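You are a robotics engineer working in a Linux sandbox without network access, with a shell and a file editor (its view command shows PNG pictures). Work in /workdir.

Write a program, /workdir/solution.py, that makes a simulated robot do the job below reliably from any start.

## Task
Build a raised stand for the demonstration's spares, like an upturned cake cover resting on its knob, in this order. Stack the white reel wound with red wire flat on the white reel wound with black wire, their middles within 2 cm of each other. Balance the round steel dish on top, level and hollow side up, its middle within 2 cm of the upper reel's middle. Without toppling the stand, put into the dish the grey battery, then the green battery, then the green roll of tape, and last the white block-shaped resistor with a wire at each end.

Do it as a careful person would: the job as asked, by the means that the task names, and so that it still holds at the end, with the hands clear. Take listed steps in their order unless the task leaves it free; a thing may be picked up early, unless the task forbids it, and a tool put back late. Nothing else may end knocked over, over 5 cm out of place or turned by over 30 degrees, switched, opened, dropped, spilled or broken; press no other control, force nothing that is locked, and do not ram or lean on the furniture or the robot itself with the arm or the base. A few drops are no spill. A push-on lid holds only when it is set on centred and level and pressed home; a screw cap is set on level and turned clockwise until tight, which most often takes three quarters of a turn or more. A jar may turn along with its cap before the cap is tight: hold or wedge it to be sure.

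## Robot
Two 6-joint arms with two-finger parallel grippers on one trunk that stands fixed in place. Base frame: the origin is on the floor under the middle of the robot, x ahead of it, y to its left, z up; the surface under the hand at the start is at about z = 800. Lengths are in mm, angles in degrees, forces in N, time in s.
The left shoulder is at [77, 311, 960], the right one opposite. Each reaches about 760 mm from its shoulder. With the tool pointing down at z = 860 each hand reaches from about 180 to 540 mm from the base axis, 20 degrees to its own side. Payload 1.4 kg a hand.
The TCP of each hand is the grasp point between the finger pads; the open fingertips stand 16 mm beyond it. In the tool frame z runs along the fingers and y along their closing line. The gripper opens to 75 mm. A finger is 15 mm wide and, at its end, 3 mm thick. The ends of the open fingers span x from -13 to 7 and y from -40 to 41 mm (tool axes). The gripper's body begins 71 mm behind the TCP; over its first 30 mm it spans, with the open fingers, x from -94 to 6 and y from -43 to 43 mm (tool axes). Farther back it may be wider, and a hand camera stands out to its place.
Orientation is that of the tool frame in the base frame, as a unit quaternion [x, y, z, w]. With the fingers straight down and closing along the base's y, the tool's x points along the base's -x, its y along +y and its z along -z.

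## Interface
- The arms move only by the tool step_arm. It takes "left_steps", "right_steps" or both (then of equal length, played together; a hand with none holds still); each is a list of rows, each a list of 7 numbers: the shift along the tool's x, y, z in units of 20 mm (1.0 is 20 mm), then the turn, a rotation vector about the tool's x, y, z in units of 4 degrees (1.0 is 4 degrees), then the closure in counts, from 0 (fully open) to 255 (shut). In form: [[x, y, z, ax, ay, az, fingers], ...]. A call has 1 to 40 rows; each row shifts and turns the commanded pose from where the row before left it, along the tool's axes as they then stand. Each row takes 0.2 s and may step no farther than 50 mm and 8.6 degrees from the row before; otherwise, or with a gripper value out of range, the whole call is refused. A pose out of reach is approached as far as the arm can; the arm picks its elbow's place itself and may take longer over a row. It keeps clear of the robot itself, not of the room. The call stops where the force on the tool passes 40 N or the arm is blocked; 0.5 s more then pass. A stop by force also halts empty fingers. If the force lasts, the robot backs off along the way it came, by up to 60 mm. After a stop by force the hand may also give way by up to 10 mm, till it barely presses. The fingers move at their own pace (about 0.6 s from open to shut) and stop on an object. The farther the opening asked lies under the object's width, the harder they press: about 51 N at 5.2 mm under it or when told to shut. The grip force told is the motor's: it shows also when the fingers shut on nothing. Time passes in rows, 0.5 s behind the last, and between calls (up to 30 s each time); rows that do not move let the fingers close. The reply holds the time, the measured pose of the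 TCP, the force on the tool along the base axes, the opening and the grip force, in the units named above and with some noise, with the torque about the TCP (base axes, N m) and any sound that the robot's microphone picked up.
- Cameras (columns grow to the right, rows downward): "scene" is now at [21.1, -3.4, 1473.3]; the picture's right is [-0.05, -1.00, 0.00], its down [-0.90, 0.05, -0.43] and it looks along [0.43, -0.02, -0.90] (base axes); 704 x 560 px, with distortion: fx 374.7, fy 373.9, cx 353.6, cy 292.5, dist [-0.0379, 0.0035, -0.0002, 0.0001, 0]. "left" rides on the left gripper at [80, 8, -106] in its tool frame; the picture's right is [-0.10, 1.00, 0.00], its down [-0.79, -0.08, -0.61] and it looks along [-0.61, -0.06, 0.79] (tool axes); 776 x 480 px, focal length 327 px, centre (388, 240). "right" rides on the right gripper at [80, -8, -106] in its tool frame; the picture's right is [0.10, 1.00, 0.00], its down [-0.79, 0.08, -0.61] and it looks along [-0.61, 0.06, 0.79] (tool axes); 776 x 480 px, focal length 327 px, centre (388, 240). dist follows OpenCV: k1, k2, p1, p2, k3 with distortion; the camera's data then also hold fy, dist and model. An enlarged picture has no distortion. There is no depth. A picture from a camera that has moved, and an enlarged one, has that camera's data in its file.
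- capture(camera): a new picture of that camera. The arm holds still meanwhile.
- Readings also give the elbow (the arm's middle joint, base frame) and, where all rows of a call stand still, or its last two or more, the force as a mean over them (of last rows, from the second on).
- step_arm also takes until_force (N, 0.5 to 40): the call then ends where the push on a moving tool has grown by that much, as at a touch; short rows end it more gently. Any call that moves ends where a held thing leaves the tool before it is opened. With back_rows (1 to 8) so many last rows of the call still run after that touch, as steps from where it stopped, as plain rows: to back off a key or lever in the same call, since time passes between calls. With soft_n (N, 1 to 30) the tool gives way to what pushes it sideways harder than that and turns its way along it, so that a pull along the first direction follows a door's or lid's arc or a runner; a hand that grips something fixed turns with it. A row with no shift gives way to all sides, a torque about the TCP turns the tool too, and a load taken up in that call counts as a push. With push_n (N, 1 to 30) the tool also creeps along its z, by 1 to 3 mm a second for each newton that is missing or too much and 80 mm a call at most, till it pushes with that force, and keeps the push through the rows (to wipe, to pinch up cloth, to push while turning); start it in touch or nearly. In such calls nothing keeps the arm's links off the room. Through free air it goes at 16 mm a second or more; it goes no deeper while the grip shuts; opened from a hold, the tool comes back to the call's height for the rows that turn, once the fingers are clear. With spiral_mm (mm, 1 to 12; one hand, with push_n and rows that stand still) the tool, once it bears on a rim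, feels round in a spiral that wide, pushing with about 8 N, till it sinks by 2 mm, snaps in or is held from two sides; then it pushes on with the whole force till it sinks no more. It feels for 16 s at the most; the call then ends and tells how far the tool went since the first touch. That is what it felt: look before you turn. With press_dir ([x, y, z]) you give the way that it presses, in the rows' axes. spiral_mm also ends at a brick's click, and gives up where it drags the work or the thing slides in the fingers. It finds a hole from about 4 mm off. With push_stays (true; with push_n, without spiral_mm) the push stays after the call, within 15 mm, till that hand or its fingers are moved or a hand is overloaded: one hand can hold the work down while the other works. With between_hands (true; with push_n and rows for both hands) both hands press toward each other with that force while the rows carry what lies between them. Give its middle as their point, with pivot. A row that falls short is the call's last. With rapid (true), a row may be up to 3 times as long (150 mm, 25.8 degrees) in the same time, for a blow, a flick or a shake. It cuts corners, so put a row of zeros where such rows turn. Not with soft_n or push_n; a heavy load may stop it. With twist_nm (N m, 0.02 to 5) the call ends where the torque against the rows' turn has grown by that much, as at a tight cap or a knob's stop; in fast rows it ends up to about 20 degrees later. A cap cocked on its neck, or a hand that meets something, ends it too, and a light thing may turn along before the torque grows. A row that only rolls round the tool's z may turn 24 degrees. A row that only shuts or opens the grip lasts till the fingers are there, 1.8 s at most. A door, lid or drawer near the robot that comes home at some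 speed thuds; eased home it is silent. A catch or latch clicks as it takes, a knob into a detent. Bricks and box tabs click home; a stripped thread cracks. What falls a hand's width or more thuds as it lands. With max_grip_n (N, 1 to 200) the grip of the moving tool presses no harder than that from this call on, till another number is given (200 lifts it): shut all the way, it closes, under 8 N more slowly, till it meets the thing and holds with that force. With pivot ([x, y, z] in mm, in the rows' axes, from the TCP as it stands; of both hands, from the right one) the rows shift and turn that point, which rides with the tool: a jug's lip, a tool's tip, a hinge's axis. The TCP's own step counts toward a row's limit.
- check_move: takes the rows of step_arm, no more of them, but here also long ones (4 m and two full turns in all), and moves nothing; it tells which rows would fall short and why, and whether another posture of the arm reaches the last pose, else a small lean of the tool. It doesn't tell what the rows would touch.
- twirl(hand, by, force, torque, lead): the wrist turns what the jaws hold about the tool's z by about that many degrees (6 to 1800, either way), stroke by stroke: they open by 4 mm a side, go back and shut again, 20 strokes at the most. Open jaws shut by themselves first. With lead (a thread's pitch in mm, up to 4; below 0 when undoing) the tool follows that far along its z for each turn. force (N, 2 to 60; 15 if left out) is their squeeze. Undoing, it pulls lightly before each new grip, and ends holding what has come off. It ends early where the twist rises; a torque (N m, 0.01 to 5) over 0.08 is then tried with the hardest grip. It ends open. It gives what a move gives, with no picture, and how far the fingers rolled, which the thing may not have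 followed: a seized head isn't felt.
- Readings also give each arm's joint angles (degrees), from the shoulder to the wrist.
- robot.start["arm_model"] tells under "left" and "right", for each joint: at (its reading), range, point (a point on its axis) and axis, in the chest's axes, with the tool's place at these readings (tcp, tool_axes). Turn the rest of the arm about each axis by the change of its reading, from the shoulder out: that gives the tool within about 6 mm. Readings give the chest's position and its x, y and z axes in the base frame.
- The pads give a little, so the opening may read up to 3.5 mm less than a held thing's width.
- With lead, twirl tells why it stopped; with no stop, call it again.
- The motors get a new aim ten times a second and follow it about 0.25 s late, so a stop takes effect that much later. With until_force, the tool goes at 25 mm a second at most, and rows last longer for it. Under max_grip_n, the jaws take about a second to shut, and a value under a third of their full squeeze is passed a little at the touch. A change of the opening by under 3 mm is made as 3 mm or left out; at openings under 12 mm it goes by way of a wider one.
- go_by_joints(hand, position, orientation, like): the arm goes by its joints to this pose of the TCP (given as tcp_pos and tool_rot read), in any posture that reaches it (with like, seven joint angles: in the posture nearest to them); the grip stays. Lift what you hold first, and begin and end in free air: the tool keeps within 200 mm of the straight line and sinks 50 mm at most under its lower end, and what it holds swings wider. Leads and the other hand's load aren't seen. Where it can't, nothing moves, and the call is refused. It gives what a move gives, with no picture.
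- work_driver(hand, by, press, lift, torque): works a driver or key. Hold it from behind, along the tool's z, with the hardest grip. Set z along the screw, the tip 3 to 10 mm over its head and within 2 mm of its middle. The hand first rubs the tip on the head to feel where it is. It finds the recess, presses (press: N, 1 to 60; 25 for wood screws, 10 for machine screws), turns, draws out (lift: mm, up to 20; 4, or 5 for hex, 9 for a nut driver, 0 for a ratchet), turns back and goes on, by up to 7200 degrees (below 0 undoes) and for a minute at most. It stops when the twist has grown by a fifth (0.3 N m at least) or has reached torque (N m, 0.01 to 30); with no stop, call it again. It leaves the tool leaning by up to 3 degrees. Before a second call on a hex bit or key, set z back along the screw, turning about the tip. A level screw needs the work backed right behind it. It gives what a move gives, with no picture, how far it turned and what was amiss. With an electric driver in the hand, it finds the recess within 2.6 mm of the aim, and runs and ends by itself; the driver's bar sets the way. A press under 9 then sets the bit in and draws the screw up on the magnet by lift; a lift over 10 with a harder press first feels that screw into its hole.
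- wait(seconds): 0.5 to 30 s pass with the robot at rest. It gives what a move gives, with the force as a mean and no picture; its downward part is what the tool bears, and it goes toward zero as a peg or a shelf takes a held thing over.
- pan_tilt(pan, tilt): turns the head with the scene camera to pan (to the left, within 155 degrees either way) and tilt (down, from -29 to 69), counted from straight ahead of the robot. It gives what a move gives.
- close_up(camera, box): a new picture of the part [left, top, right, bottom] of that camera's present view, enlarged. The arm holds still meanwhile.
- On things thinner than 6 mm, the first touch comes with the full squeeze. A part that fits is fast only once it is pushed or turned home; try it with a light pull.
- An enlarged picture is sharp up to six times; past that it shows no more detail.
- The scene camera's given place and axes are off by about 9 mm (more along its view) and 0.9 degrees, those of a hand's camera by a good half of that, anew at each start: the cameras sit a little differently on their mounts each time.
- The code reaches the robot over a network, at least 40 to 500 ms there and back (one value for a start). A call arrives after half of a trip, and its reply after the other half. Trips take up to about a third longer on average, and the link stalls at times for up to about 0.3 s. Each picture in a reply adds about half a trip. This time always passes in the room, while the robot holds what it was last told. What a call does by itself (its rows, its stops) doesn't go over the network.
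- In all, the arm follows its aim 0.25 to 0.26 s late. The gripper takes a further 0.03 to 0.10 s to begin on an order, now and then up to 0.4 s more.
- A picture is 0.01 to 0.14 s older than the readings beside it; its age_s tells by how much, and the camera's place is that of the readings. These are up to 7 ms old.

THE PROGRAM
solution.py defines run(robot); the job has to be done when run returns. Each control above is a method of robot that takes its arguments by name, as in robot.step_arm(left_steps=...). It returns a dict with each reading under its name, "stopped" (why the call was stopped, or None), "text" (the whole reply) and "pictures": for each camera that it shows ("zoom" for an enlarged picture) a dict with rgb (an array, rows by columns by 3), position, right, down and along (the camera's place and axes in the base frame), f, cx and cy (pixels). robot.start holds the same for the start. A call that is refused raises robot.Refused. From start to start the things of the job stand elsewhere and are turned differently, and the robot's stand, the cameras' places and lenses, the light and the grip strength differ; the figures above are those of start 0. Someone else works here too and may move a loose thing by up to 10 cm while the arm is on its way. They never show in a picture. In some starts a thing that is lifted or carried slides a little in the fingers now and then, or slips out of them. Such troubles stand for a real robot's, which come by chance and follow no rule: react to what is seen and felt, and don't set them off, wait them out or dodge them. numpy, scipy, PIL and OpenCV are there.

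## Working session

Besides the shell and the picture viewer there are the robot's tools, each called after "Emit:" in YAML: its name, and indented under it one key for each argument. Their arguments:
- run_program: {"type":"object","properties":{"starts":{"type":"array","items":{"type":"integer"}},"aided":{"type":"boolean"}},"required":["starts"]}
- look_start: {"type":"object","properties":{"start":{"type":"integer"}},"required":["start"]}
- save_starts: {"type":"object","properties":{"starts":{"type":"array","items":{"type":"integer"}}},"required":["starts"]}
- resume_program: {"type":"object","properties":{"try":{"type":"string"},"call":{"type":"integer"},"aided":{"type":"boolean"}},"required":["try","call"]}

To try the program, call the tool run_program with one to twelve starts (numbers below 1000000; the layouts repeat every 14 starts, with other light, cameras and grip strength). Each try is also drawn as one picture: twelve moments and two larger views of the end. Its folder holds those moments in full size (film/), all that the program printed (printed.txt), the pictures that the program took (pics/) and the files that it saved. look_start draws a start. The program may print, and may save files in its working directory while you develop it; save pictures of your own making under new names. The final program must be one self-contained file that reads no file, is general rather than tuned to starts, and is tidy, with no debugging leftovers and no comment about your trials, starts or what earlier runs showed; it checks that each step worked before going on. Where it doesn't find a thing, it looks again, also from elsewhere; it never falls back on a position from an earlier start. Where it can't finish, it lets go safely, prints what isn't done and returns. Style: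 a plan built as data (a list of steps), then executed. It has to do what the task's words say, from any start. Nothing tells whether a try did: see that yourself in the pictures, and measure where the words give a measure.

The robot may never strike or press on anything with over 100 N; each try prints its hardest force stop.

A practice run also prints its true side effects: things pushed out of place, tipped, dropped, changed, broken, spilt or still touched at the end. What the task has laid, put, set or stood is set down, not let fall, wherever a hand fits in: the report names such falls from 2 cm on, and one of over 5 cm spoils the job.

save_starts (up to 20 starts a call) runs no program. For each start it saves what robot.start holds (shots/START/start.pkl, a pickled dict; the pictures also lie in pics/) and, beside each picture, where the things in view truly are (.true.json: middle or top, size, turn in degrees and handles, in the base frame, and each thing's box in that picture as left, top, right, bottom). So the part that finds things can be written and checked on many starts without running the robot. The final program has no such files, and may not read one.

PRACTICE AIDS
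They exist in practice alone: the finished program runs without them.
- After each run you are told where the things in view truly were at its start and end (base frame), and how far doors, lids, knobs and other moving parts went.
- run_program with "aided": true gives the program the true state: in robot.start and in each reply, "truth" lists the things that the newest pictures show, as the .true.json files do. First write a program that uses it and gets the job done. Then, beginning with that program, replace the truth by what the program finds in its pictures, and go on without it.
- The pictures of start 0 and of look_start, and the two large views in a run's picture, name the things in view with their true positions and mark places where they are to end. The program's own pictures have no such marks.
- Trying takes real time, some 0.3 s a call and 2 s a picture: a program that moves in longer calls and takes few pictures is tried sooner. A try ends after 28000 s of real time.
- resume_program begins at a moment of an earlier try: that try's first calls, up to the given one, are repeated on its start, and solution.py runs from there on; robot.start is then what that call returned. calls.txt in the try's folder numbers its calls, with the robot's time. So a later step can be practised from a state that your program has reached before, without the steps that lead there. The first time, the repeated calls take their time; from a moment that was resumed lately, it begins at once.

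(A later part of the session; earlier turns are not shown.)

Emit:
run_program:
  starts: [3,5,1,4,10,13]
  aided: true

```text
start 3: the program ran to its end; ended at 453 s after 361 calls; force stops 0; side effects: none; picture: runs/011_start3/film.png
truly, at the start (base frame, mm): red reel of hook-up wire middle [431.0, 399.0, 812.0], turned 19.0 degrees; black reel of hook-up wire middle [438.0, 35.0, 812.0], turned 168.0 degrees; steel parts dish middle [437.0, 162.0, 821.0], turned -93.0 degrees; grey penlight cell middle [533.0, -286.0, 807.0], turned 54.0 degrees; green penlight cell middle [328.0, -122.0, 807.0], turned 129.0 degrees; insulating tape middle [545.0, -5.0, 809.0], turned 46.0 degrees; cement power resistor middle [399.0, -87.0, 804.0], turned -133.0 degrees; calculator plus key middle [591.0, -160.0, 816.0], slid to -0.0 (shut 0.0, open 2.0); calculator equals key middle [591.0, -137.0, 816.0], slid to -0.0 (shut 0.0, open 2.0); black meter lead plug middle [656.0, -337.0, 840.0], turned -90.0 degrees; calculator minus key middle [614.0, -160.0, 816.0], slid to -0.0 (shut 0.0, open 2.0); red meter lead plug middle [656.0, -363.0, 840.0], turned -90.0 degrees; calculator zero key middle [591.0, -114.0, 816.0], slid to -0.0 (shut 0.0, open 2.0); calculator three key middle [614.0, -137.0, 816.0], slid to -0.0 (shut 0.0, open 2.0); calculator times key middle [636.0, -160.0, 816.0], slid to -0.0 (shut 0.0, open 2.0); calculator two key middle [614.0, -114.0, 816.0], slid to -0.0 (shut 0.0, open 2.0)
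truly, at the end (base frame, mm): steel parts dish middle [439.0, 35.0, 869.0], turned -108.0 degrees; grey penlight cell middle [403.0, 55.0, 869.0], turned 72.0 degrees; green penlight cell middle [418.0, 33.0, 869.0], turned 70.0 degrees; insulating tape middle [461.0, 22.0, 871.0], turned 60.0 degrees; cement power resistor middle [454.0, 68.0, 866.0], turned -19.0 degrees
truly, parts that move: calculator plus key slides from 0 (shut) to 2 (open) mm: -0 at the start, -0 to -0 on the way, -0 at the end; calculator equals key slides from 0 (shut) to 2 (open) mm: -0 at the start, -0 to -0 on the way, -0 at the end; calculator minus key slides from 0 (shut) to 2 (open) mm: -0 at the start, -0 to -0 on the way, -0 at the end; calculator zero key slides from 0 (shut) to 2 (open) mm: -0 at the start, -0 to -0 on the way, -0 at the end; calculator three key slides from 0 (shut) to 2 (open) mm: -0 at the start, -0 to -0 on the way, -0 at the end; calculator times key slides from 0 (shut) to 2 (open) mm: -0 at the start, -0 to -0 on the way, -0 at the end; calculator two key slides from 0 (shut) to 2 (open) mm: -0 at the start, -0 to -0 on the way, -0 at the end; pen click button slides from 0 (shut) to 6 (open) mm: -0 at the start, -0 to -0 on the way, -0 at the end
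   sight left None fix [0. 0. 0. 0. 0. 0.] [!dish] load 0.86 d[-0.5  0.   0.1  0.   0.   0. ] at [415.3 -75.5 824.6] tilt 2.5 | true [401.0, -89.0, 826.0] tilt 2 yaw -135.0
[336 419s] LEAVE resistor dish [10.3 33.5 18.5] yaw -17 lean 10 side 0 wall 18 room 1
[338 426s]   sight left dish fix [ 4.3 -7.1  4.6 -0.7  0.2 -0.2] [dish:1.0] load 0.93 d[-3.1  0.   2.6  0.   0.   0. ] at [469.1  70.  926.3] tilt 1.4 | true [458.0, 56.0, 925.0] tilt 1 yaw -19.0 RELERR [-1.8  1.7  1.3]
[341 430s]   sight left dish fix [-2.2  1.1 -2.3  0.   0.3 -0. ] [dish:1.0] load 0.90 d[-3.3  0.  -4.5  0.   0.   0. ] at [462.8  80.5 909.5] tilt 0.5 | true [447.0, 70.0, 903.0] tilt 0 yaw -19.0 RELERR [ 0.3 -0.2  6.5]
[344 432s]   sight left dish fix [-0.2  0.7  0.2 -0.2 -0.1  0.1] [dish:0.9] load 0.87 d[0.7 0.  6.8 0.  0.  0. ] at [465.6  80.4 879.6] tilt 0.5 | true [449.0, 71.0, 880.0] tilt 1 yaw -19.0 RELERR [ 0.4 -0.1 -0.4]
[348 436s]   sight left dish fix [ 0.8  0.3  1.4 -0.1 -0.4  0.1] [dish:1.0] load 0.88 d[ 3.8  0.  -4.6  0.   0.   0. ] at [462.7  80.  881.9] tilt 0.5 | true [451.0, 70.0, 878.0] tilt 1 yaw -18.0 RELERR [-4.1  1.2  3.9]
[351 440s]   grip left (16,) 15.7 moved [ 0.3 -0.9 -0.6] | true [454.0, 68.0, 866.0] tilt 0 yaw -19.0
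[361 449s] SURVEY 3.0s
[361 449s]   map resistor [470.7  79.9 866.5] yaw 162 tilt 0.0 | true [454.0, 68.0, 866.0] tilt 0 yaw -19.0
The stand is built and the spares are in the dish.
dish | true [439.0, 35.0, 869.0] tilt 0 yaw -108.0
red reel | true [438.0, 34.0, 836.0] tilt 0 yaw -31.0
black reel | true [438.0, 35.0, 812.0] tilt 0 yaw 168.0
tape | true [461.0, 22.0, 871.0] tilt 0 yaw 60.0
green battery | true [418.0, 33.0, 869.0] tilt 27 yaw 70.0
resistor | true [454.0, 68.0, 866.0] tilt 0 yaw -19.0
grey battery | true [403.0, 55.0, 869.0] tilt 9 yaw 72.0
                                                                                                                                                                                                                                                                                                                                                                                                                                                                                                                                                                                                                                                                                                                            
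.

start 5: the program ran to its end; ended at 316 s after 302 calls; force stops 0; side effects: none; picture: runs/011_start5/film.png
truly, at the start (base frame, mm): red reel of hook-up wire middle [412.0, 273.0, 812.0], turned 156.0 degrees; black reel of hook-up wire middle [406.0, -65.0, 812.0], turned -134.0 degrees; steel parts dish middle [420.0, 118.0, 821.0], turned -91.0 degrees; grey penlight cell middle [357.0, -271.0, 807.0], turned 27.0 degrees; green penlight cell middle [299.0, -341.0, 807.0], turned -83.0 degrees; insulating tape middle [448.0, -178.0, 809.0], turned -120.0 degrees; cement power resistor middle [335.0, -180.0, 804.0], turned -115.0 degrees; red supply lead middle [611.0, 338.0, 814.0]; black supply lead middle [645.0, 304.0, 815.0]; red lead alligator clip middle [588.0, 123.0, 803.0], turned -104.0 degrees; pen click button middle [541.0, 51.0, 804.0], slid to -0.0 (shut 0.0, open 6.0); black lead alligator clip middle [650.0, 126.0, 803.0], turned -98.0 degrees; ballpoint pen middle [608.0, 66.0, 811.0], turned -167.0 degrees; ten-way switch block middle [670.0, 93.0, 810.0], turned -90.0 degrees; calculator clear key middle [541.0, -141.0, 816.0], slid to -0.0 (shut 0.0, open 2.0); calculator zero key middle [541.0, -164.0, 816.0], slid to -0.0 (shut 0.0, open 2.0)
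truly, at the end (base frame, mm): red reel of hook-up wire middle [407.0, -66.0, 836.0], turned 105.0 degrees; black reel of hook-up wire middle [406.0, -65.0, 812.0], turned -134.0 degrees; steel parts dish middle [410.0, -68.0, 869.0], turned -94.0 degrees; grey penlight cell middle [417.0, -104.0, 869.0], turned 3.0 degrees; green penlight cell middle [417.0, -82.0, 869.0], turned 2.0 degrees; insulating tape middle [448.0, -178.0, 809.0], turned -120.0 degrees; cement power resistor middle [335.0, -180.0, 804.0], turned -115.0 degrees; red meter lead plug middle [606.0, -413.0, 840.0], turned -90.0 degrees; red meter lead middle [620.0, -592.0, 806.0]
truly, parts that move: pen click button slides from 0 (shut) to 6 (open) mm: -0 at the start, -0 to -0 on the way, -0 at the end; calculator clear key slides from 0 (shut) to 2 (open) mm: -0 at the start, -0 to -0 on the way, -0 at the end; calculator zero key slides from 0 (shut) to 2 (open) mm: -0 at the start, -0 to -0 on the way, -0 at the end; calculator equals key slides from 0 (shut) to 2 (open) mm: -0 at the start, -0 to -0 on the way, -0 at the end; calculator plus key slides from 0 (shut) to 2 (open) mm: -0 at the start, -0 to -0 on the way, -0 at the end; calculator one key slides from 0 (shut) to 2 (open) mm: -0 at the start, -0 to -0 on the way, -0 at the end; calculator two key slides from 0 (shut) to 2 (open) mm: -0 at the start, -0 to -0 on the way, -0 at the end; calculator three key slides from 0 (shut) to 2 (open) mm: -0 at the start, -0 to -0 on the way, -0 at the end
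 side -0', 'room 15') 0.6s
[240 253s]   sight right tape fix [-0.5  0.1 -0.6  0.   0.2 -0.1] [!dish resis:1.0 tape:0.5]
[243 256s]   sight right tape fix [ 0.6  0.3  0.4 -0.  -0.2  0. ] [resis:0.7 !tape]
Trying to put the tape into the dish: the tape isn't where it was
[253 263s] SURVEY 1.0s
[253 263s] CHOOSE ('tape', 'dish') ('right', 'yaw -58 lean 10 side -0', 'room 15') 0.5s
[255 269s]   sight right tape fix [-0.7 -0.3 -0.5 -0.   0.2 -0.1] [resis:1.0 tape:0.5]
[261 275s]   sight right tape fix [ 0.7  0.   0.2 -0.  -0.1  0.1] [resis:0.6 !tape]
Trying to put the tape into the dish: the tape isn't where it was
[271 282s] SURVEY 0.9s
[271 282s] CHOOSE ('tape', 'dish') ('right', 'yaw -58 lean 10 side -0', 'room 15') 0.5s
[273 288s]   sight right tape fix [-0.4  0.3 -0.3  0.   0.1 -0. ] [resis:1.0 tape:0.5]
[276 291s]   sight right tape fix [ 0.7 -0.1  0.6 -0.1 -0.2  0.1] [resis:0.7 !tape]
Trying to put the tape into the dish: the tape isn't where it was
[286 297s] SURVEY 1.0s
[286 297s] CHOOSE ('tape', 'dish') ('right', 'yaw -58 lean 10 side -0', 'room 15') 0.5s
[288 304s]   sight right tape fix [-0.7  0.1 -0.5  0.   0.2 -0.1] [resis:1.0 tape:0.5]
[292 308s]   sight right tape fix [ 0.6  0.1  0.6 -0.1 -0.2  0. ] [resis:0.7 !tape]
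Trying to put the tape into the dish: the tape isn't where it was
[302 314s] SURVEY 1.0s
Not done: put the tape into the dish; put the resistor into the dish
dish | true [410.0, -68.0, 869.0] tilt 0 yaw -94.0
red reel | true [407.0, -66.0, 836.0] tilt 0 yaw 105.0
black reel | true [406.0, -65.0, 812.0] tilt 0 yaw -134.0
tape | true [448.0, -178.0, 809.0] tilt 0 yaw -120.0
green battery | true [417.0, -82.0, 869.0] tilt 11 yaw 2.0
resistor | true [335.0, -180.0, 804.0] tilt 0 yaw -115.0
grey battery | true [417.0, -104.0, 869.0] tilt 9 yaw 3.0
                                                                                                                                                                                                                                                                                                                                                                                                                                                                                                                                                                                                                                                                                                                            
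.

start 1: the program ran to its end; ended at 492 s after 311 calls; force stops 0; side effects: none; picture: runs/011_start1/film.png
truly, at the start (base frame, mm): red reel of hook-up wire middle [471.0, 292.0, 812.0], turned -160.0 degrees; black reel of hook-up wire middle [430.0, -30.0, 812.0], turned -90.0 degrees; steel parts dish middle [457.0, 108.0, 821.0], turned 84.0 degrees; grey penlight cell middle [494.0, -283.0, 807.0], turned 80.0 degrees; green penlight cell middle [399.0, -391.0, 807.0], turned 100.0 degrees; insulating tape middle [498.0, -115.0, 809.0], turned 77.0 degrees; cement power resistor middle [376.0, -92.0, 804.0], turned -97.0 degrees; calculator clear key middle [591.0, -141.0, 816.0], slid to -0.0 (shut 0.0, open 2.0); calculator zero key middle [591.0, -164.0, 816.0], slid to -0.0 (shut 0.0, open 2.0); calculator equals key middle [591.0, -187.0, 816.0], slid to -0.0 (shut 0.0, open 2.0); calculator plus key middle [591.0, -210.0, 816.0], slid to -0.0 (shut 0.0, open 2.0); red supply lead middle [661.0, 338.0, 814.0]; calculator one key middle [614.0, -141.0, 816.0], slid to -0.0 (shut 0.0, open 2.0); calculator two key middle [614.0, -164.0, 816.0], slid to -0.0 (shut 0.0, open 2.0); calculator three key middle [614.0, -187.0, 816.0], slid to -0.0 (shut 0.0, open 2.0); calculator minus key middle [614.0, -210.0, 816.0], slid to -0.0 (shut 0.0, open 2.0)
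truly, at the end (base frame, mm): red reel of hook-up wire middle [432.0, -31.0, 836.0], turned 161.0 degrees; black reel of hook-up wire middle [430.0, -30.0, 812.0], turned -90.0 degrees; steel parts dish middle [435.0, -30.0, 869.0], turned 67.0 degrees; grey penlight cell middle [399.0, -10.0, 869.0], turned 66.0 degrees; green penlight cell middle [420.0, -16.0, 869.0], turned -114.0 degrees; insulating tape middle [498.0, -115.0, 809.0], turned 77.0 degrees; cement power resistor middle [372.0, -189.0, 804.0], turned -161.0 degrees
truly, parts that move: calculator clear key slides from 0 (shut) to 2 (open) mm: -0 at the start, -0 to -0 on the way, -0 at the end; calculator zero key slides from 0 (shut) to 2 (open) mm: -0 at the start, -0 to -0 on the way, -0 at the end; calculator equals key slides from 0 (shut) to 2 (open) mm: -0 at the start, -0 to -0 on the way, -0 at the end; calculator plus key slides from 0 (shut) to 2 (open) mm: -0 at the start, -0 to -0 on the way, -0 at the end; calculator one key slides from 0 (shut) to 2 (open) mm: -0 at the start, -0 to -0 on the way, -0 at the end; calculator two key slides from 0 (shut) to 2 (open) mm: -0 at the start, -0 to -0 on the way, -0 at the end; calculator three key slides from 0 (shut) to 2 (open) mm: -0 at the start, -0 to -0 on the way, -0 at the end; calculator minus key slides from 0 (shut) to 2 (open) mm: -0 at the start, -0 to -0 on the way, -0 at the end
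URVEY 1.1s
[251 388s] CHOOSE ('tape', 'dish') ('right', 'yaw -52 lean 10 side 0', 'room 9') 0.6s
[253 399s]   sight right tape fix [-0.3 -0.2  0.1 -0.   0.  -0. ] [!dish !tape resis:1.0]
Trying to put the tape into the dish: the tape isn't where it was
[263 408s] SURVEY 1.0s
[263 408s] CHOOSE ('tape', 'dish') ('right', 'yaw -52 lean 10 side 0', 'room 9') 0.6s
[265 419s]   sight right tape fix [-0.1  0.1 -0.   0.   0.  -0. ] [!dish !tape resis:1.0]
Trying to put the tape into the dish: the tape isn't where it was
[275 428s] SURVEY 1.1s
[275 428s] CHOOSE ('tape', 'dish') ('right', 'yaw -52 lean 10 side -0', 'room 9') 0.6s
[277 439s]   sight right tape fix [-0.  -0.1 -0.   0.  -0.  -0. ] [!dish !tape resis:1.0]
Trying to put the tape into the dish: the tape isn't where it was
[287 447s] SURVEY 1.0s
[287 447s] CHOOSE ('tape', 'dish') ('right', 'yaw -52 lean 10 side 0', 'room 9') 0.5s
[289 459s]   sight right tape fix [-0.1 -0.   0.1 -0.   0.  -0. ] [!dish !tape resis:1.0]
Trying to put the tape into the dish: the tape isn't where it was
[299 467s] SURVEY 1.1s
[299 467s] CHOOSE ('tape', 'dish') ('right', 'yaw -52 lean 10 side 0', 'room 9') 0.6s
[301 478s]   sight right tape fix [ 0.1 -0.  -0.   0.  -0.   0. ] [!dish !tape resis:1.0]
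Trying to put the tape into the dish: the tape isn't where it was
[311 487s] SURVEY 1.0s
Not done: put the tape into the dish; put the resistor into the dish
dish | true [435.0, -30.0, 869.0] tilt 0 yaw 67.0
red reel | true [432.0, -31.0, 836.0] tilt 0 yaw 161.0
black reel | true [430.0, -30.0, 812.0] tilt 0 yaw -90.0
tape | true [498.0, -115.0, 809.0] tilt 0 yaw 77.0
green battery | true [420.0, -16.0, 869.0] tilt 14 yaw -114.0
resistor | true [372.0, -189.0, 804.0] tilt 0 yaw -161.0
grey battery | true [399.0, -10.0, 869.0] tilt 27 yaw 66.0
                                                                                                                                                                                                                                                                                                                                                                                                                                                                                                                                                                                                                                                                                                                            
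.

start 4: the program ran to its end; ended at 507 s after 337 calls; force stops 0; side effects: none; picture: runs/011_start4/film.png
truly, at the start (base frame, mm): red reel of hook-up wire middle [431.0, 256.0, 812.0], turned -31.0 degrees; black reel of hook-up wire middle [406.0, -73.0, 812.0], turned -128.0 degrees; steel parts dish middle [408.0, 111.0, 821.0], turned -90.0 degrees; grey penlight cell middle [421.0, -146.0, 807.0], turned -165.0 degrees; green penlight cell middle [380.0, -364.0, 807.0], turned -95.0 degrees; insulating tape middle [529.0, -185.0, 809.0], turned 0.0 degrees; cement power resistor middle [339.0, -248.0, 804.0], turned -39.0 degrees; calculator clear key middle [591.0, -140.0, 816.0], slid to -0.0 (shut 0.0, open 2.0); calculator zero key middle [591.0, -163.0, 816.0], slid to -0.0 (shut 0.0, open 2.0); calculator equals key middle [591.0, -186.0, 816.0], slid to -0.0 (shut 0.0, open 2.0); calculator plus key middle [591.0, -209.0, 816.0], slid to -0.0 (shut 0.0, open 2.0); red supply lead middle [661.0, 338.0, 814.0]; calculator one key middle [614.0, -140.0, 816.0], slid to -0.0 (shut 0.0, open 2.0); calculator two key middle [614.0, -163.0, 816.0], slid to -0.0 (shut 0.0, open 2.0); calculator three key middle [614.0, -186.0, 816.0], slid to -0.0 (shut 0.0, open 2.0); calculator minus key middle [614.0, -209.0, 816.0], slid to -0.0 (shut 0.0, open 2.0)
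truly, at the end (base frame, mm): black reel of hook-up wire middle [412.0, -67.0, 812.0], turned -127.0 degrees; steel parts dish middle [411.0, -74.0, 869.0], turned -121.0 degrees; grey penlight cell middle [419.0, -122.0, 869.0], turned -175.0 degrees; green penlight cell middle [418.0, -92.0, 869.0], turned 2.0 degrees; insulating tape middle [416.0, -50.0, 871.0], turned 49.0 degrees; cement power resistor middle [375.0, -79.0, 866.0], turned 94.0 degrees
truly, parts that move: calculator clear key slides from 0 (shut) to 2 (open) mm: -0 at the start, -0 to -0 on the way, -0 at the end; calculator zero key slides from 0 (shut) to 2 (open) mm: -0 at the start, -0 to -0 on the way, -0 at the end; calculator equals key slides from 0 (shut) to 2 (open) mm: -0 at the start, -0 to -0 on the way, -0 at the end; calculator plus key slides from 0 (shut) to 2 (open) mm: -0 at the start, -0 to -0 on the way, -0 at the end; calculator one key slides from 0 (shut) to 2 (open) mm: -0 at the start, -0 to -0 on the way, -0 at the end; calculator two key slides from 0 (shut) to 2 (open) mm: -0 at the start, -0 to -0 on the way, -0 at the end; calculator three key slides from 0 (shut) to 2 (open) mm: -0 at the start, -0 to -0 on the way, -0 at the end; calculator minus key slides from 0 (shut) to 2 (open) mm: -0 at the start, -0 to -0 on the way, -0 at the end
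69s]   sight right None fix [0. 0. 0. 0. 0. 0.] [] load 0.86 d[0. 0. 0. 0. 0. 0.] at [ 332.9 -253.1  832.1] tilt 0.8 | true [337.0, -249.0, 831.0] tilt 1 yaw -39.0
[316 469s] LEAVE resistor dish [-34.9  -2.7  18.5] yaw 94 lean 22 side 0 wall 15 room 1
[318 477s]   sight right dish fix [-1.3 -6.2 -0.4 -1.2  1.1 -0.2] [dish:0.9] load 0.83 d[-0.5  0.   0.2  0.   0.   0. ] at [372.8 -91.  931.9] tilt 1.6 | true [376.0, -88.0, 933.0] tilt 1 yaw 93.0 RELERR [-0.1  1.5 -1.1]
[321 481s]   sight right dish fix [-0.3  0.1 -0.1  0.2 -0.6  0.2] [dish:0.9] load 0.82 d[ 0.5  0.  -0.2  0.   0.   0. ] at [373.3 -80.4 904.3] tilt 0.5 | true [376.0, -77.0, 905.0] tilt 0 yaw 95.0 RELERR [-0.5  1.  -0.7]
[324 485s]   sight right dish fix [-0.   0.2 -0.4  0.   0.3 -0. ] [dish:0.8] load 0.84 d[-0.5  0.   0.2  0.   0.   0. ] at [373.4 -79.7 884.5] tilt 0.2 | true [376.0, -77.0, 886.0] tilt 0 yaw 94.0 RELERR [-0.   1.9 -1.5]
[326 487s]   sight right dish fix [-0.5  0.3  0.5  0.1  0.2  0. ] [dish:0.9] load 0.81 d[0. 0. 0. 0. 0. 0.] at [372.9 -81.3 877. ] tilt 0.5 | true [376.0, -78.0, 878.0] tilt 0 yaw 94.0 RELERR [-0.8  1.7 -1. ]
[328 491s]   grip right (16,) 16.0 moved [ 0.1  0.  -0.5] | true [377.0, -78.0, 866.0] tilt 0 yaw 95.0
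[337 503s] SURVEY 2.6s
[337 503s]   map resistor [373.8 -81.7 866.5] yaw 94 tilt 0.0 | true [375.0, -79.0, 866.0] tilt 0 yaw 94.0
The stand is built and the spares are in the dish.
dish | true [411.0, -74.0, 869.0] tilt 0 yaw -121.0
red reel | true [409.0, -71.0, 836.0] tilt 0 yaw -72.0
black reel | true [412.0, -67.0, 812.0] tilt 0 yaw -127.0
tape | true [416.0, -50.0, 871.0] tilt 0 yaw 49.0
green battery | true [418.0, -92.0, 869.0] tilt 0 yaw 2.0
resistor | true [375.0, -79.0, 866.0] tilt 0 yaw 94.0
grey battery | true [419.0, -122.0, 869.0] tilt 80 yaw -175.0
                                                                                                                                                                                                                                                                                                                                                                                                                                                                                                                                                                                                                                                                                                                            
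.

start 10: the program ran to its end; ended at 437 s after 348 calls; force stops 0; side effects: none; picture: runs/011_start10/film.png
truly, at the start (base frame, mm): red reel of hook-up wire middle [476.0, 383.0, 812.0], turned 125.0 degrees; black reel of hook-up wire middle [417.0, 29.0, 812.0], turned 25.0 degrees; steel parts dish middle [400.0, 162.0, 821.0], turned 95.0 degrees; grey penlight cell middle [422.0, -262.0, 807.0], turned 87.0 degrees; green penlight cell middle [397.0, -144.0, 807.0], turned -54.0 degrees; insulating tape middle [492.0, -102.0, 809.0], turned 58.0 degrees; cement power resistor middle [383.0, -42.0, 804.0], turned 16.0 degrees; calculator plus key middle [591.0, -160.0, 816.0], slid to -0.0 (shut 0.0, open 2.0); calculator equals key middle [591.0, -137.0, 816.0], slid to -0.0 (shut 0.0, open 2.0); calculator minus key middle [614.0, -160.0, 816.0], slid to -0.0 (shut 0.0, open 2.0); black meter lead plug middle [656.0, -337.0, 840.0], turned -90.0 degrees; red meter lead plug middle [656.0, -363.0, 840.0], turned -90.0 degrees; calculator zero key middle [591.0, -114.0, 816.0], slid to -0.0 (shut 0.0, open 2.0); calculator three key middle [614.0, -137.0, 816.0], slid to -0.0 (shut 0.0, open 2.0); calculator times key middle [636.0, -160.0, 816.0], slid to -0.0 (shut 0.0, open 2.0); calculator two key middle [614.0, -114.0, 816.0], slid to -0.0 (shut 0.0, open 2.0)
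truly, at the end (base frame, mm): steel parts dish middle [420.0, 26.0, 869.0], turned 77.0 degrees; grey penlight cell middle [381.0, 45.0, 869.0], turned 72.0 degrees; green penlight cell middle [406.0, 38.0, 869.0], turned 72.0 degrees; insulating tape middle [445.0, 25.0, 871.0], turned 47.0 degrees; cement power resistor middle [434.0, 28.0, 885.0], turned -84.0 degrees
truly, parts that move: calculator plus key slides from 0 (shut) to 2 (open) mm: -0 at the start, -0 to -0 on the way, -0 at the end; calculator equals key slides from 0 (shut) to 2 (open) mm: -0 at the start, -0 to -0 on the way, -0 at the end; calculator minus key slides from 0 (shut) to 2 (open) mm: -0 at the start, -0 to -0 on the way, -0 at the end; calculator zero key slides from 0 (shut) to 2 (open) mm: -0 at the start, -0 to -0 on the way, -0 at the end; calculator three key slides from 0 (shut) to 2 (open) mm: -0 at the start, -0 to -0 on the way, -0 at the end; calculator times key slides from 0 (shut) to 2 (open) mm: -0 at the start, -0 to -0 on the way, -0 at the end; calculator two key slides from 0 (shut) to 2 (open) mm: -0 at the start, -0 to -0 on the way, -0 at the end; calculator clear key slides from 0 (shut) to 2 (open) mm: -0 at the start, -0 to -0 on the way, -0 at the end
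68.0, 805.0] tilt 0 yaw -5.0
[322 403s]   sight left None fix [0. 0. 0. 0. 0. 0.] [] load 0.98 d[0. 0. 0. 0. 0. 0.] at [481.8 267.3 826.5] tilt 0.9 | true [481.0, 269.0, 826.0] tilt 1 yaw -5.0
[322 403s] LEAVE resistor dish [13.5 -0.5 37.5] yaw -82 lean 22 side 0 wall 44 room 2
[324 408s]   sight left dish fix [ 8.5 -1.3 -2.1 -0.1 -0.5  0.8] [dish:0.8] load 0.96 d[0. 0. 0. 0. 0. 0.] at [444.2  26.6 949.6] tilt 1.2 | true [444.0, 30.0, 951.0] tilt 1 yaw -82.0 RELERR [ 0.1 -2.2 -1.4]
[329 414s]   sight left dish fix [-0.3  0.   0.3 -0.   0.2 -0. ] [dish:0.9] load 0.96 d[0.7 0.  0.3 0.  0.  0. ] at [431.9  25.  924.4] tilt 0.3 | true [432.0, 28.0, 926.0] tilt 0 yaw -84.0 RELERR [-0.4 -1.7 -1.6]
[333 418s]   sight left dish fix [-0.2  0.1  0.1 -0.1  0.1 -0. ] [dish:1.0] load 0.94 d[-1.4  0.   0.6  0.   0.   0. ] at [434.1  22.2 905.2] tilt 0.6 | true [434.0, 26.0, 907.0] tilt 0 yaw -84.0 RELERR [-0.2 -2.  -1.8]
[336 420s]   sight left dish fix [ 0.  -0.2  0.2  0.   0.1  0. ] [dish:0.8] load 0.97 d[ 1.2  0.  -1.   0.   0.   0. ] at [433.   25.3 894.2] tilt 0.1 | true [433.0, 28.0, 895.0] tilt 0 yaw -84.0 RELERR [-0.1 -1.3 -0.8]
[339 424s]   grip left (16,) 16.0 moved [0.1 0.1 0. ] | true [434.0, 28.0, 885.0] tilt 0 yaw -84.0
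[348 435s] SURVEY 2.6s
[348 435s]   map resistor [433.6  24.1 885.5] yaw -82 tilt 0.0 | true [434.0, 28.0, 885.0] tilt 0 yaw -84.0
The stand is built and the spares are in the dish.
dish | true [420.0, 26.0, 869.0] tilt 0 yaw 77.0
red reel | true [418.0, 26.0, 836.0] tilt 0 yaw 77.0
black reel | true [417.0, 29.0, 812.0] tilt 0 yaw 25.0
tape | true [445.0, 25.0, 871.0] tilt 0 yaw 47.0
green battery | true [406.0, 38.0, 869.0] tilt 1 yaw 72.0
resistor | true [434.0, 28.0, 885.0] tilt 0 yaw -84.0
grey battery | true [381.0, 45.0, 869.0] tilt 9 yaw 72.0
                                                                                                                                                                                                                                                                                                                                                                                                                                                                                                                                                                                                                                                                                                                            
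.

start 13: the program ran to its end; ended at 420 s after 361 calls; force stops 0; side effects: none; picture: runs/011_start13/film.png
truly, at the start (base frame, mm): red reel of hook-up wire middle [441.0, 335.0, 812.0], turned 169.0 degrees; black reel of hook-up wire middle [483.0, -22.0, 812.0], turned 45.0 degrees; steel parts dish middle [511.0, 166.0, 821.0], turned -113.0 degrees; grey penlight cell middle [593.0, -261.0, 807.0], turned -26.0 degrees; green penlight cell middle [447.0, -325.0, 807.0], turned -147.0 degrees; insulating tape middle [559.0, -123.0, 809.0], turned -10.0 degrees; cement power resistor middle [422.0, -72.0, 804.0], turned 96.0 degrees; calculator plus key middle [641.0, -160.0, 816.0], slid to -0.0 (shut 0.0, open 2.0); calculator equals key middle [641.0, -137.0, 816.0], slid to -0.0 (shut 0.0, open 2.0); calculator minus key middle [664.0, -160.0, 816.0], slid to -0.0 (shut 0.0, open 2.0); calculator zero key middle [641.0, -114.0, 816.0], slid to -0.0 (shut 0.0, open 2.0); black meter lead plug middle [706.0, -337.0, 840.0], turned -90.0 degrees; red meter lead plug middle [706.0, -363.0, 840.0], turned -90.0 degrees; calculator three key middle [664.0, -137.0, 816.0], slid to -0.0 (shut 0.0, open 2.0); calculator times key middle [686.0, -160.0, 816.0], slid to -0.0 (shut 0.0, open 2.0); calculator clear key middle [641.0, -91.0, 816.0], slid to -0.0 (shut 0.0, open 2.0)
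truly, at the end (base frame, mm): black reel of hook-up wire middle [484.0, -23.0, 812.0], turned 46.0 degrees; steel parts dish middle [489.0, -21.0, 869.0], turned -148.0 degrees; grey penlight cell middle [452.0, 5.0, 869.0], turned 60.0 degrees; green penlight cell middle [476.0, -7.0, 869.0], turned -118.0 degrees; insulating tape middle [514.0, -28.0, 871.0], turned -28.0 degrees; cement power resistor middle [471.0, -50.0, 866.0], turned -34.0 degrees
truly, parts that move: calculator plus key slides from 0 (shut) to 2 (open) mm: -0 at the start, -0 to -0 on the way, -0 at the end; calculator equals key slides from 0 (shut) to 2 (open) mm: -0 at the start, -0 to -0 on the way, -0 at the end; calculator minus key slides from 0 (shut) to 2 (open) mm: -0 at the start, -0 to -0 on the way, -0 at the end; calculator zero key slides from 0 (shut) to 2 (open) mm: -0 at the start, -0 to -0 on the way, -0 at the end; calculator three key slides from 0 (shut) to 2 (open) mm: -0 at the start, -0 to -0 on the way, -0 at the end; calculator times key slides from 0 (shut) to 2 (open) mm: -0 at the start, -0 to -0 on the way, -0 at the end; calculator clear key slides from 0 (shut) to 2 (open) mm: -0 at the start, -0 to -0 on the way, -0 at the end; pen click button slides from 0 (shut) to 6 (open) mm: -0 at the start, -0 to -0 on the way, -0 at the end
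 fix [0. 0. 0. 0. 0. 0.] [] load 0.88 d[-0.5  0.   0.2  0.   0.   0. ] at [ 484.8 -426.5  825. ] tilt 1.2 | true [491.0, -414.0, 825.0] tilt 1 yaw -16.0
[340 396s] LEAVE resistor dish [-18.  -30.   18.5] yaw -31 lean 22 side 0 wall 15 room 2
[342 401s]   sight right dish fix [-4.8  1.6 -3.7 -0.2 -0.1  0.1] [dish:0.9] load 0.92 d[ 0.5  0.  -0.2  0.   0.   0. ] at [464.7 -62.6 928.4] tilt 0.2 | true [464.0, -49.0, 931.0] tilt 0 yaw -29.0 RELERR [ 0.4  0.3 -2.6]
[345 404s]   sight right dish fix [-0.   0.9 -0.1 -0.  -0.2  0.2] [dish:0.9] load 0.86 d[-0.2  0.  -0.5  0.   0.   0. ] at [472.7 -63.3 906.7] tilt 0.3 | true [471.0, -48.0, 908.0] tilt 0 yaw -30.0 RELERR [ 0.8 -0.3 -1.3]
[348 406s]   sight right dish fix [ 0.3 -0.   0.3 -0.2  0.1  0. ] [dish:1.0] load 0.83 d[0.2 0.  0.5 0.  0.  0. ] at [472.6 -66.2 887. ] tilt 0.3 | true [471.0, -51.0, 889.0] tilt 0 yaw -30.0 RELERR [ 1.3 -0.1 -2. ]
[350 408s]   sight right dish fix [ 0.1  0.1 -0.1  0.1  0.  -0. ] [dish:1.0] load 0.81 d[ 0.3  0.  -0.7  0.   0.   0. ] at [471.7 -65.8 876.7] tilt 0.2 | true [471.0, -51.0, 878.0] tilt 0 yaw -30.0 RELERR [ 0.7  0.3 -1.3]
[352 411s]   grip right (16,) 16.0 moved [-0.3  0.1 -1.1] | true [471.0, -50.0, 866.0] tilt 0 yaw -34.0
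[361 419s] SURVEY 0.7s
[361 419s]   map resistor [470.3 -62.2 866.5] yaw 149 tilt 0.0 | true [471.0, -50.0, 866.0] tilt 0 yaw -34.0
The stand is built and the spares are in the dish.
dish | true [489.0, -21.0, 869.0] tilt 0 yaw -148.0
red reel | true [484.0, -25.0, 836.0] tilt 0 yaw 127.0
black reel | true [484.0, -23.0, 812.0] tilt 0 yaw 46.0
tape | true [514.0, -28.0, 871.0] tilt 0 yaw -28.0
green battery | true [476.0, -7.0, 869.0] tilt 5 yaw -118.0
resistor | true [471.0, -50.0, 866.0] tilt 0 yaw -34.0
grey battery | true [452.0, 5.0, 869.0] tilt 47 yaw 60.0
                                                                                                                                                                                                                                                                                                                                                                                                                                                                                                                                                                                                                                                                                                                            
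.
```

```bash
cd /workdir && ./py dev/replay.py runs/011_start{1,5} | cut -c1-200 | head -40; sed -n 40,60p dev/replay.py
```

```text
011_start1/pics/177_right.png grey battery [('grey battery', '0.72 1.00')] {'resistor': '0.81', 'tape': '1.00'}
011_start1/pics/199_right.png grey battery [('grey battery', '0.91 1.00')] {'resistor': '0.86', 'tape': '1.00'}
011_start1/pics/281_right.png tape [('tape', '0.25 1.00')] {'resistor': '0.99'}
011_start1/pics/294_right.png tape [('tape', '0.28 1.00')] {'resistor': '1.00'}
011_start1/pics/307_right.png tape [('tape', '0.27 1.00')] {'resistor': '1.00'}
011_start1/pics/320_right.png tape [('tape', '0.30 1.00')] {'resistor': '1.00'}
011_start1/pics/332_right.png tape [('tape', '0.27 1.00')] {'resistor': '0.99'}
011_start1/pics/345_right.png tape [('tape', '0.25 1.00')] {'resistor': '1.00'}
runs/011_start1 46 sights
011_start5/pics/023_left.png red reel [('red reel', '0.00 1.00')] {'dish': '0.95'}
011_start5/pics/242_right.png tape [('tape', '0.09 1.00')] {'resistor': '0.65'}
011_start5/pics/258_right.png tape [('tape', '0.09 1.00')] {'resistor': '0.68'}
011_start5/pics/274_right.png tape [('tape', '0.11 1.00')] {'resistor': '0.67'}
011_start5/pics/293_right.png tape [('tape', '0.06 1.00')] {'resistor': '0.56'}
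011_start5/pics/309_right.png tape [('tape', '0.11 1.00')] {'resistor': '0.70'}
011_start5/pics/326_right.png tape [('tape', '0.10 1.00')] {'resistor': '0.70'}
runs/011_start5 45 sights
            for name,pose in out['marks'].items():
                if name in seen: continue
                bd=S.Body(pose,(1,1,0,0,0,0),S.SHAPES[name].outlines); cam=v.camera; v.camera=S.Body(cam.pose); S.fit([(v,bd)],(3,2,2)); v.camera=cam
                if bd.seen>0.45 or name==w: bad.append((name,bd))
            if bad:
                print(f[5:],w,[(n,f"{x.match:.2f} {x.seen:.2f}") for n,x in bad],{n:f"{x.match:.2f}" for n,x in out['r'][1].items()})
                if len(ims)<12: ims.append(draw(v,[x for _,x in bad]+list(out['r'][1].values())))
        print(run,n,'sights')
    if ims: mont(ims,3,'/tmp/m1.png',660)
```

View /tmp/m1.png

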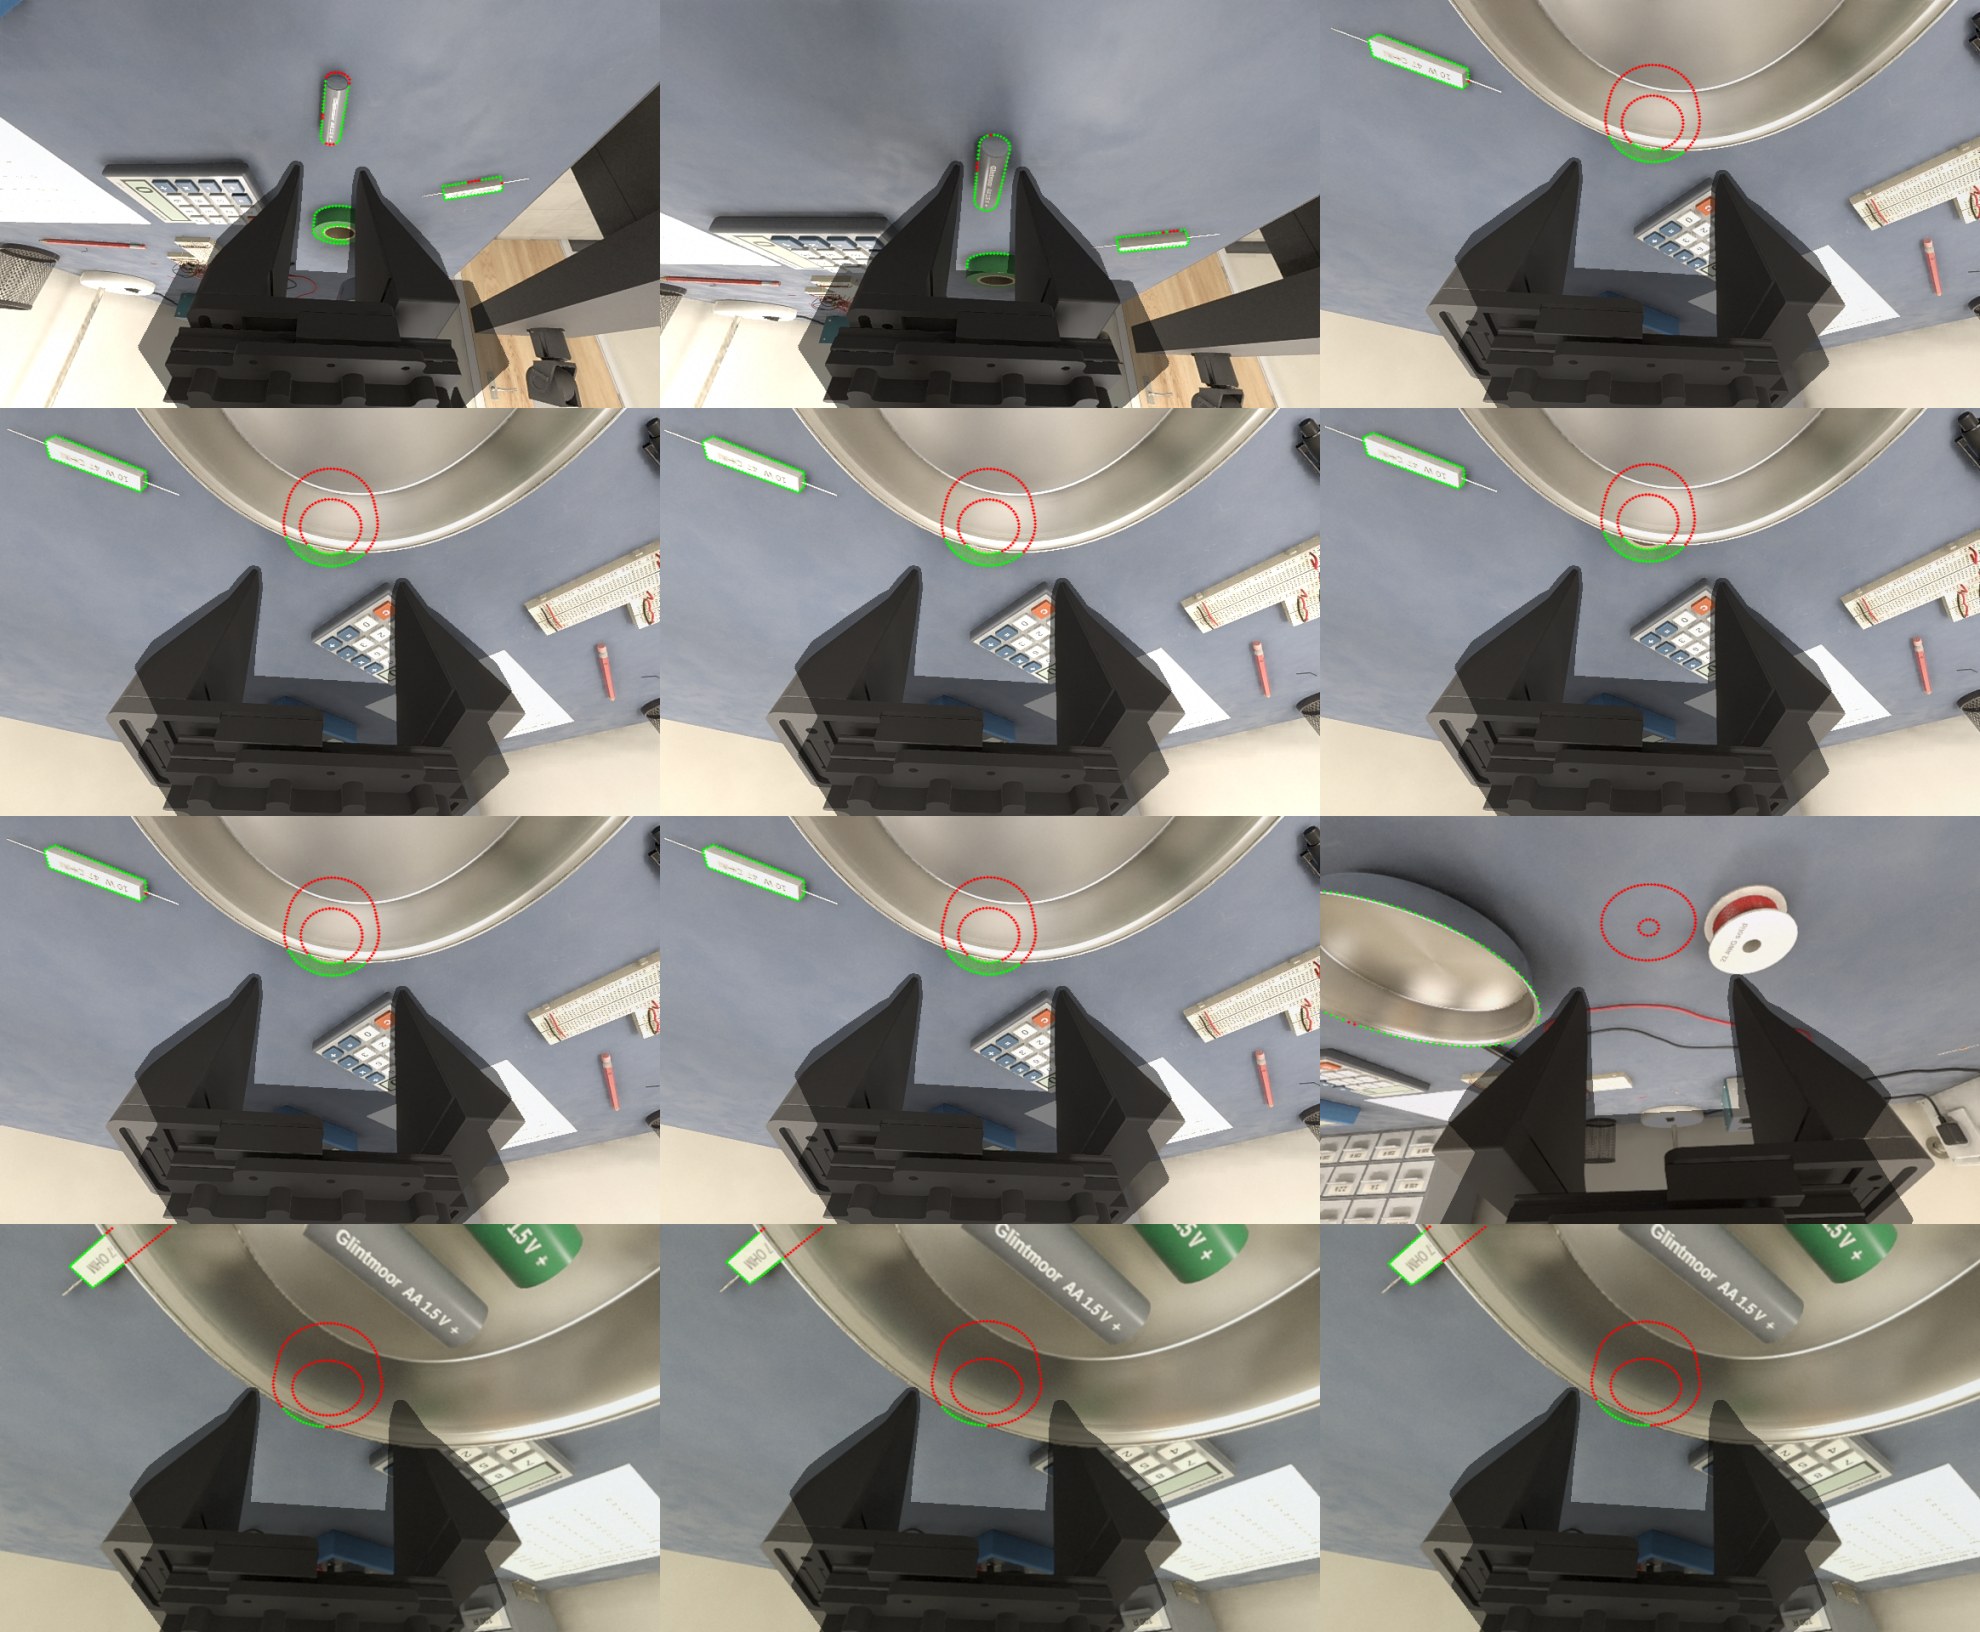

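```bash
cd /workdir && grep -n -E "LEAVE|Trying|TOUCH|map (black|red|dish)|watch|grip " runs/011_start4/printed.txt | cut -c1-230 | head -40; echo; for s in 3 10 13; do grep -E "Trying|TOUCH|SOUND|STOP" runs/011_start$s/printed.txt | cut -c1-170; done; grep -E "LEAVE|CHOOSE" runs/011_start10/printed.txt | cut -c1-170; ls runs/011_start10/pics | tail -5
```

```text
2:[16 11s]   map dish [406.2 106.3 821. ] yaw 0 tilt 0.0 | true [408.0, 111.0, 821.0] tilt 0 yaw -90.0
3:[16 11s]   map red reel [429.5 250.7 812. ] yaw 0 tilt 0.0 | true [431.0, 256.0, 812.0] tilt 0 yaw -31.0
4:[16 11s]   map black reel [402.8 -77.5 812. ] yaw 0 tilt 0.0 | true [406.0, -73.0, 812.0] tilt 0 yaw -128.0
14:[36 56s]   grip left (0,) 52.6 moved [ 0.2 -0.2 -0. ] | true [431.0, 256.0, 812.0] tilt 0 yaw -31.0
16:[38 58s] LEAVE red reel black reel [ 0.  0. 36.] yaw -48 lean 21 side 0 
20:[53 83s]   grip left (72,) 71.7 moved [ 0.7 -0.7  1.2] | true [398.0, -81.0, 837.0] tilt 3 yaw -70.0
22:[66 94s]   map red reel [405.  -75.2 836. ] yaw -48 tilt 0.0 | true [408.0, -71.0, 836.0] tilt 0 yaw -72.0
28:[80 124s]   grip right (0,) 12.9 moved [-0.   0.2  0. ] | true [421.0, -146.0, 807.0] tilt 0 yaw -165.0
30:[82 126s] LEAVE grey battery None [ 435. -240.  807.] yaw 9 lean 22 side 0 
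34:[94 143s]   grip right (20,) 19.9 moved [ 0.4 -0.9 -0. ] | true [437.0, -238.0, 807.0] tilt 9 yaw -171.0
41:[125 189s]   grip left (0,) 3.1 moved [ 1.  -0.3  0.9] | true [406.0, 113.0, 822.0] tilt 1 yaw -87.0
43:[127 191s] LEAVE dish red reel [ 0.  0. 45.] yaw -73 lean 19 side 17 
45:[130 195s]   watch 0.03 [0. 0. 0. 0. 0. 0.] [398.2 -67.8 894.3] tilt 2.8 | true [404.0, -65.0, 891.0] tilt 3 yaw -121.0  RELERR [-2.9  1.3  3.3]
47:[137 203s]   watch 0.02 [0. 0. 0. 0. 0. 0.] [405.7 -74.8 887.4] tilt 0.4 | true [411.0, -73.0, 884.0] tilt 1 yaw -121.0  RELERR [-2.4  2.2  3.4]
49:[145 214s]   watch 0.07 [0. 0. 0. 0. 0. 0.] [404.4 -74.7 876.8] tilt 0.3 | true [410.0, -73.0, 875.0] tilt 0 yaw -121.0  RELERR [-2.7  2.4  1.8]
50:[152 225s]   grip left (32,) 32.2 moved [ 5.1 -0.9  2.2] | true [411.0, -74.0, 869.0] tilt 0 yaw -121.0
52:[165 237s]   map dish [407.9 -78.9 869. ] yaw -77 tilt 0.0 | true [411.0, -74.0, 869.0] tilt 0 yaw -121.0
57:[179 266s]   grip right (0,) 12.9 moved [ 0.2 -0.9 -0.4] | true [437.0, -238.0, 807.0] tilt 9 yaw -171.0
59:[181 269s] LEAVE grey battery dish [  8.6 -38.2  21. ] yaw 2 lean 22 side -0 wall 12 room 16
64:[194 288s]   grip right (20,) 19.9 moved [-0.  -0.4 -0.1] | true [419.0, -113.0, 869.0] tilt 11 yaw -177.0
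70:Trying to put the green battery into the dish: the green battery isn't where it was
76:[233 343s]   grip right (0,) 12.9 moved [-0.8  1.  -1. ] | true [380.0, -364.0, 807.0] tilt 0 yaw -95.0
78:[235 345s] LEAVE green battery dish [  7.5 -16.8  21. ] yaw 2 lean 22 side -0 wall 31 room -0
83:[252 372s]   grip right (20,) 19.9 moved [0.6 0.2 1.1] | true [418.0, -92.0, 869.0] tilt 0 yaw 2.0
91:[273 404s]   grip right (0,) 59.4 moved [-0.9 -0.4 -2.2] | true [529.0, -183.0, 810.0] tilt 0 yaw -1.0
93:[275 407s] LEAVE tape dish [ 4.  25.9 23.5] yaw 64 lean 22 side 0 wall 10 room 9
98:[293 433s]   grip right (68,) 68.3 moved [-0.5 -0.8 -0.4] | true [416.0, -50.0, 871.0] tilt 0 yaw 49.0
105:[314 467s]   grip right (0,) 9.0 moved [-0.5 -0.3 -0.2] | true [338.0, -249.0, 805.0] tilt 0 yaw -39.0
107:[316 469s] LEAVE resistor dish [-34.9  -2.7  18.5] yaw 94 lean 22 side 0 wall 15 room 1
112:[328 491s]   grip right (16,) 16.0 moved [ 0.1  0.  -0.5] | true [377.0, -78.0, 866.0] tilt 0 yaw 95.0

Trying to put the green battery into the dish: the green battery isn't where it was
[16 10s] CHOOSE ('red reel', 'black reel') ('left', 'yaw 11 lean 22 side -0', 'room 68') 0.5s
[38 48s] LEAVE red reel black reel [ 0.  0. 36.] yaw -38 lean 22 side -0 
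[67 80s] CHOOSE ('resistor', None) ('left', 'yaw 17 lean 22 side -0', 'room 14') 0.7s
[83 106s] LEAVE resistor None [495.  270.  804.5] yaw -4 lean 22 side -0 
[107 130s] CHOOSE ('dish', 'red reel') ('left', 'yaw -14 lean 21 side -17', 'room 37') 0.6s
[120 151s] LEAVE dish red reel [ 0.  0. 45.] yaw -25 lean 18 side -19 
[152 180s] CHOOSE ('grey battery', 'dish') ('right', 'yaw 88 lean 22 side -0', 'room 64') 0.8s
[172 212s] LEAVE grey battery dish [-34.4  18.6  21. ] yaw 72 lean 22 side -0 wall 12 room 17
[203 246s] CHOOSE ('green battery', 'dish') ('right', 'yaw -54 lean 22 side 0', 'room 17') 0.5s
[219 265s] CHOOSE ('green battery', 'dish') ('right', 'yaw -54 lean 22 side -0', 'room 17') 0.5s
[231 286s] LEAVE green battery dish [-14.2  11.7  21. ] yaw 73 lean 22 side -0 wall 31 room 4
[266 328s] CHOOSE ('tape', 'dish') ('right', 'yaw 24 lean 22 side 0', 'room 13') 0.7s
[278 348s] LEAVE tape dish [26.1 -1.8 23.5] yaw 13 lean 22 side 0 wall 11 room 7
[310 383s] CHOOSE ('resistor', 'dish') ('left', 'yaw -3 lean 22 side -0', 'room 64') 0.2s
[322 403s] LEAVE resistor dish [13.5 -0.5 37.5] yaw -82 lean 22 side 0 wall 44 room 2
387_zoom.png
388_zoom.json
388_zoom.png
389_zoom.json
389_zoom.png
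```

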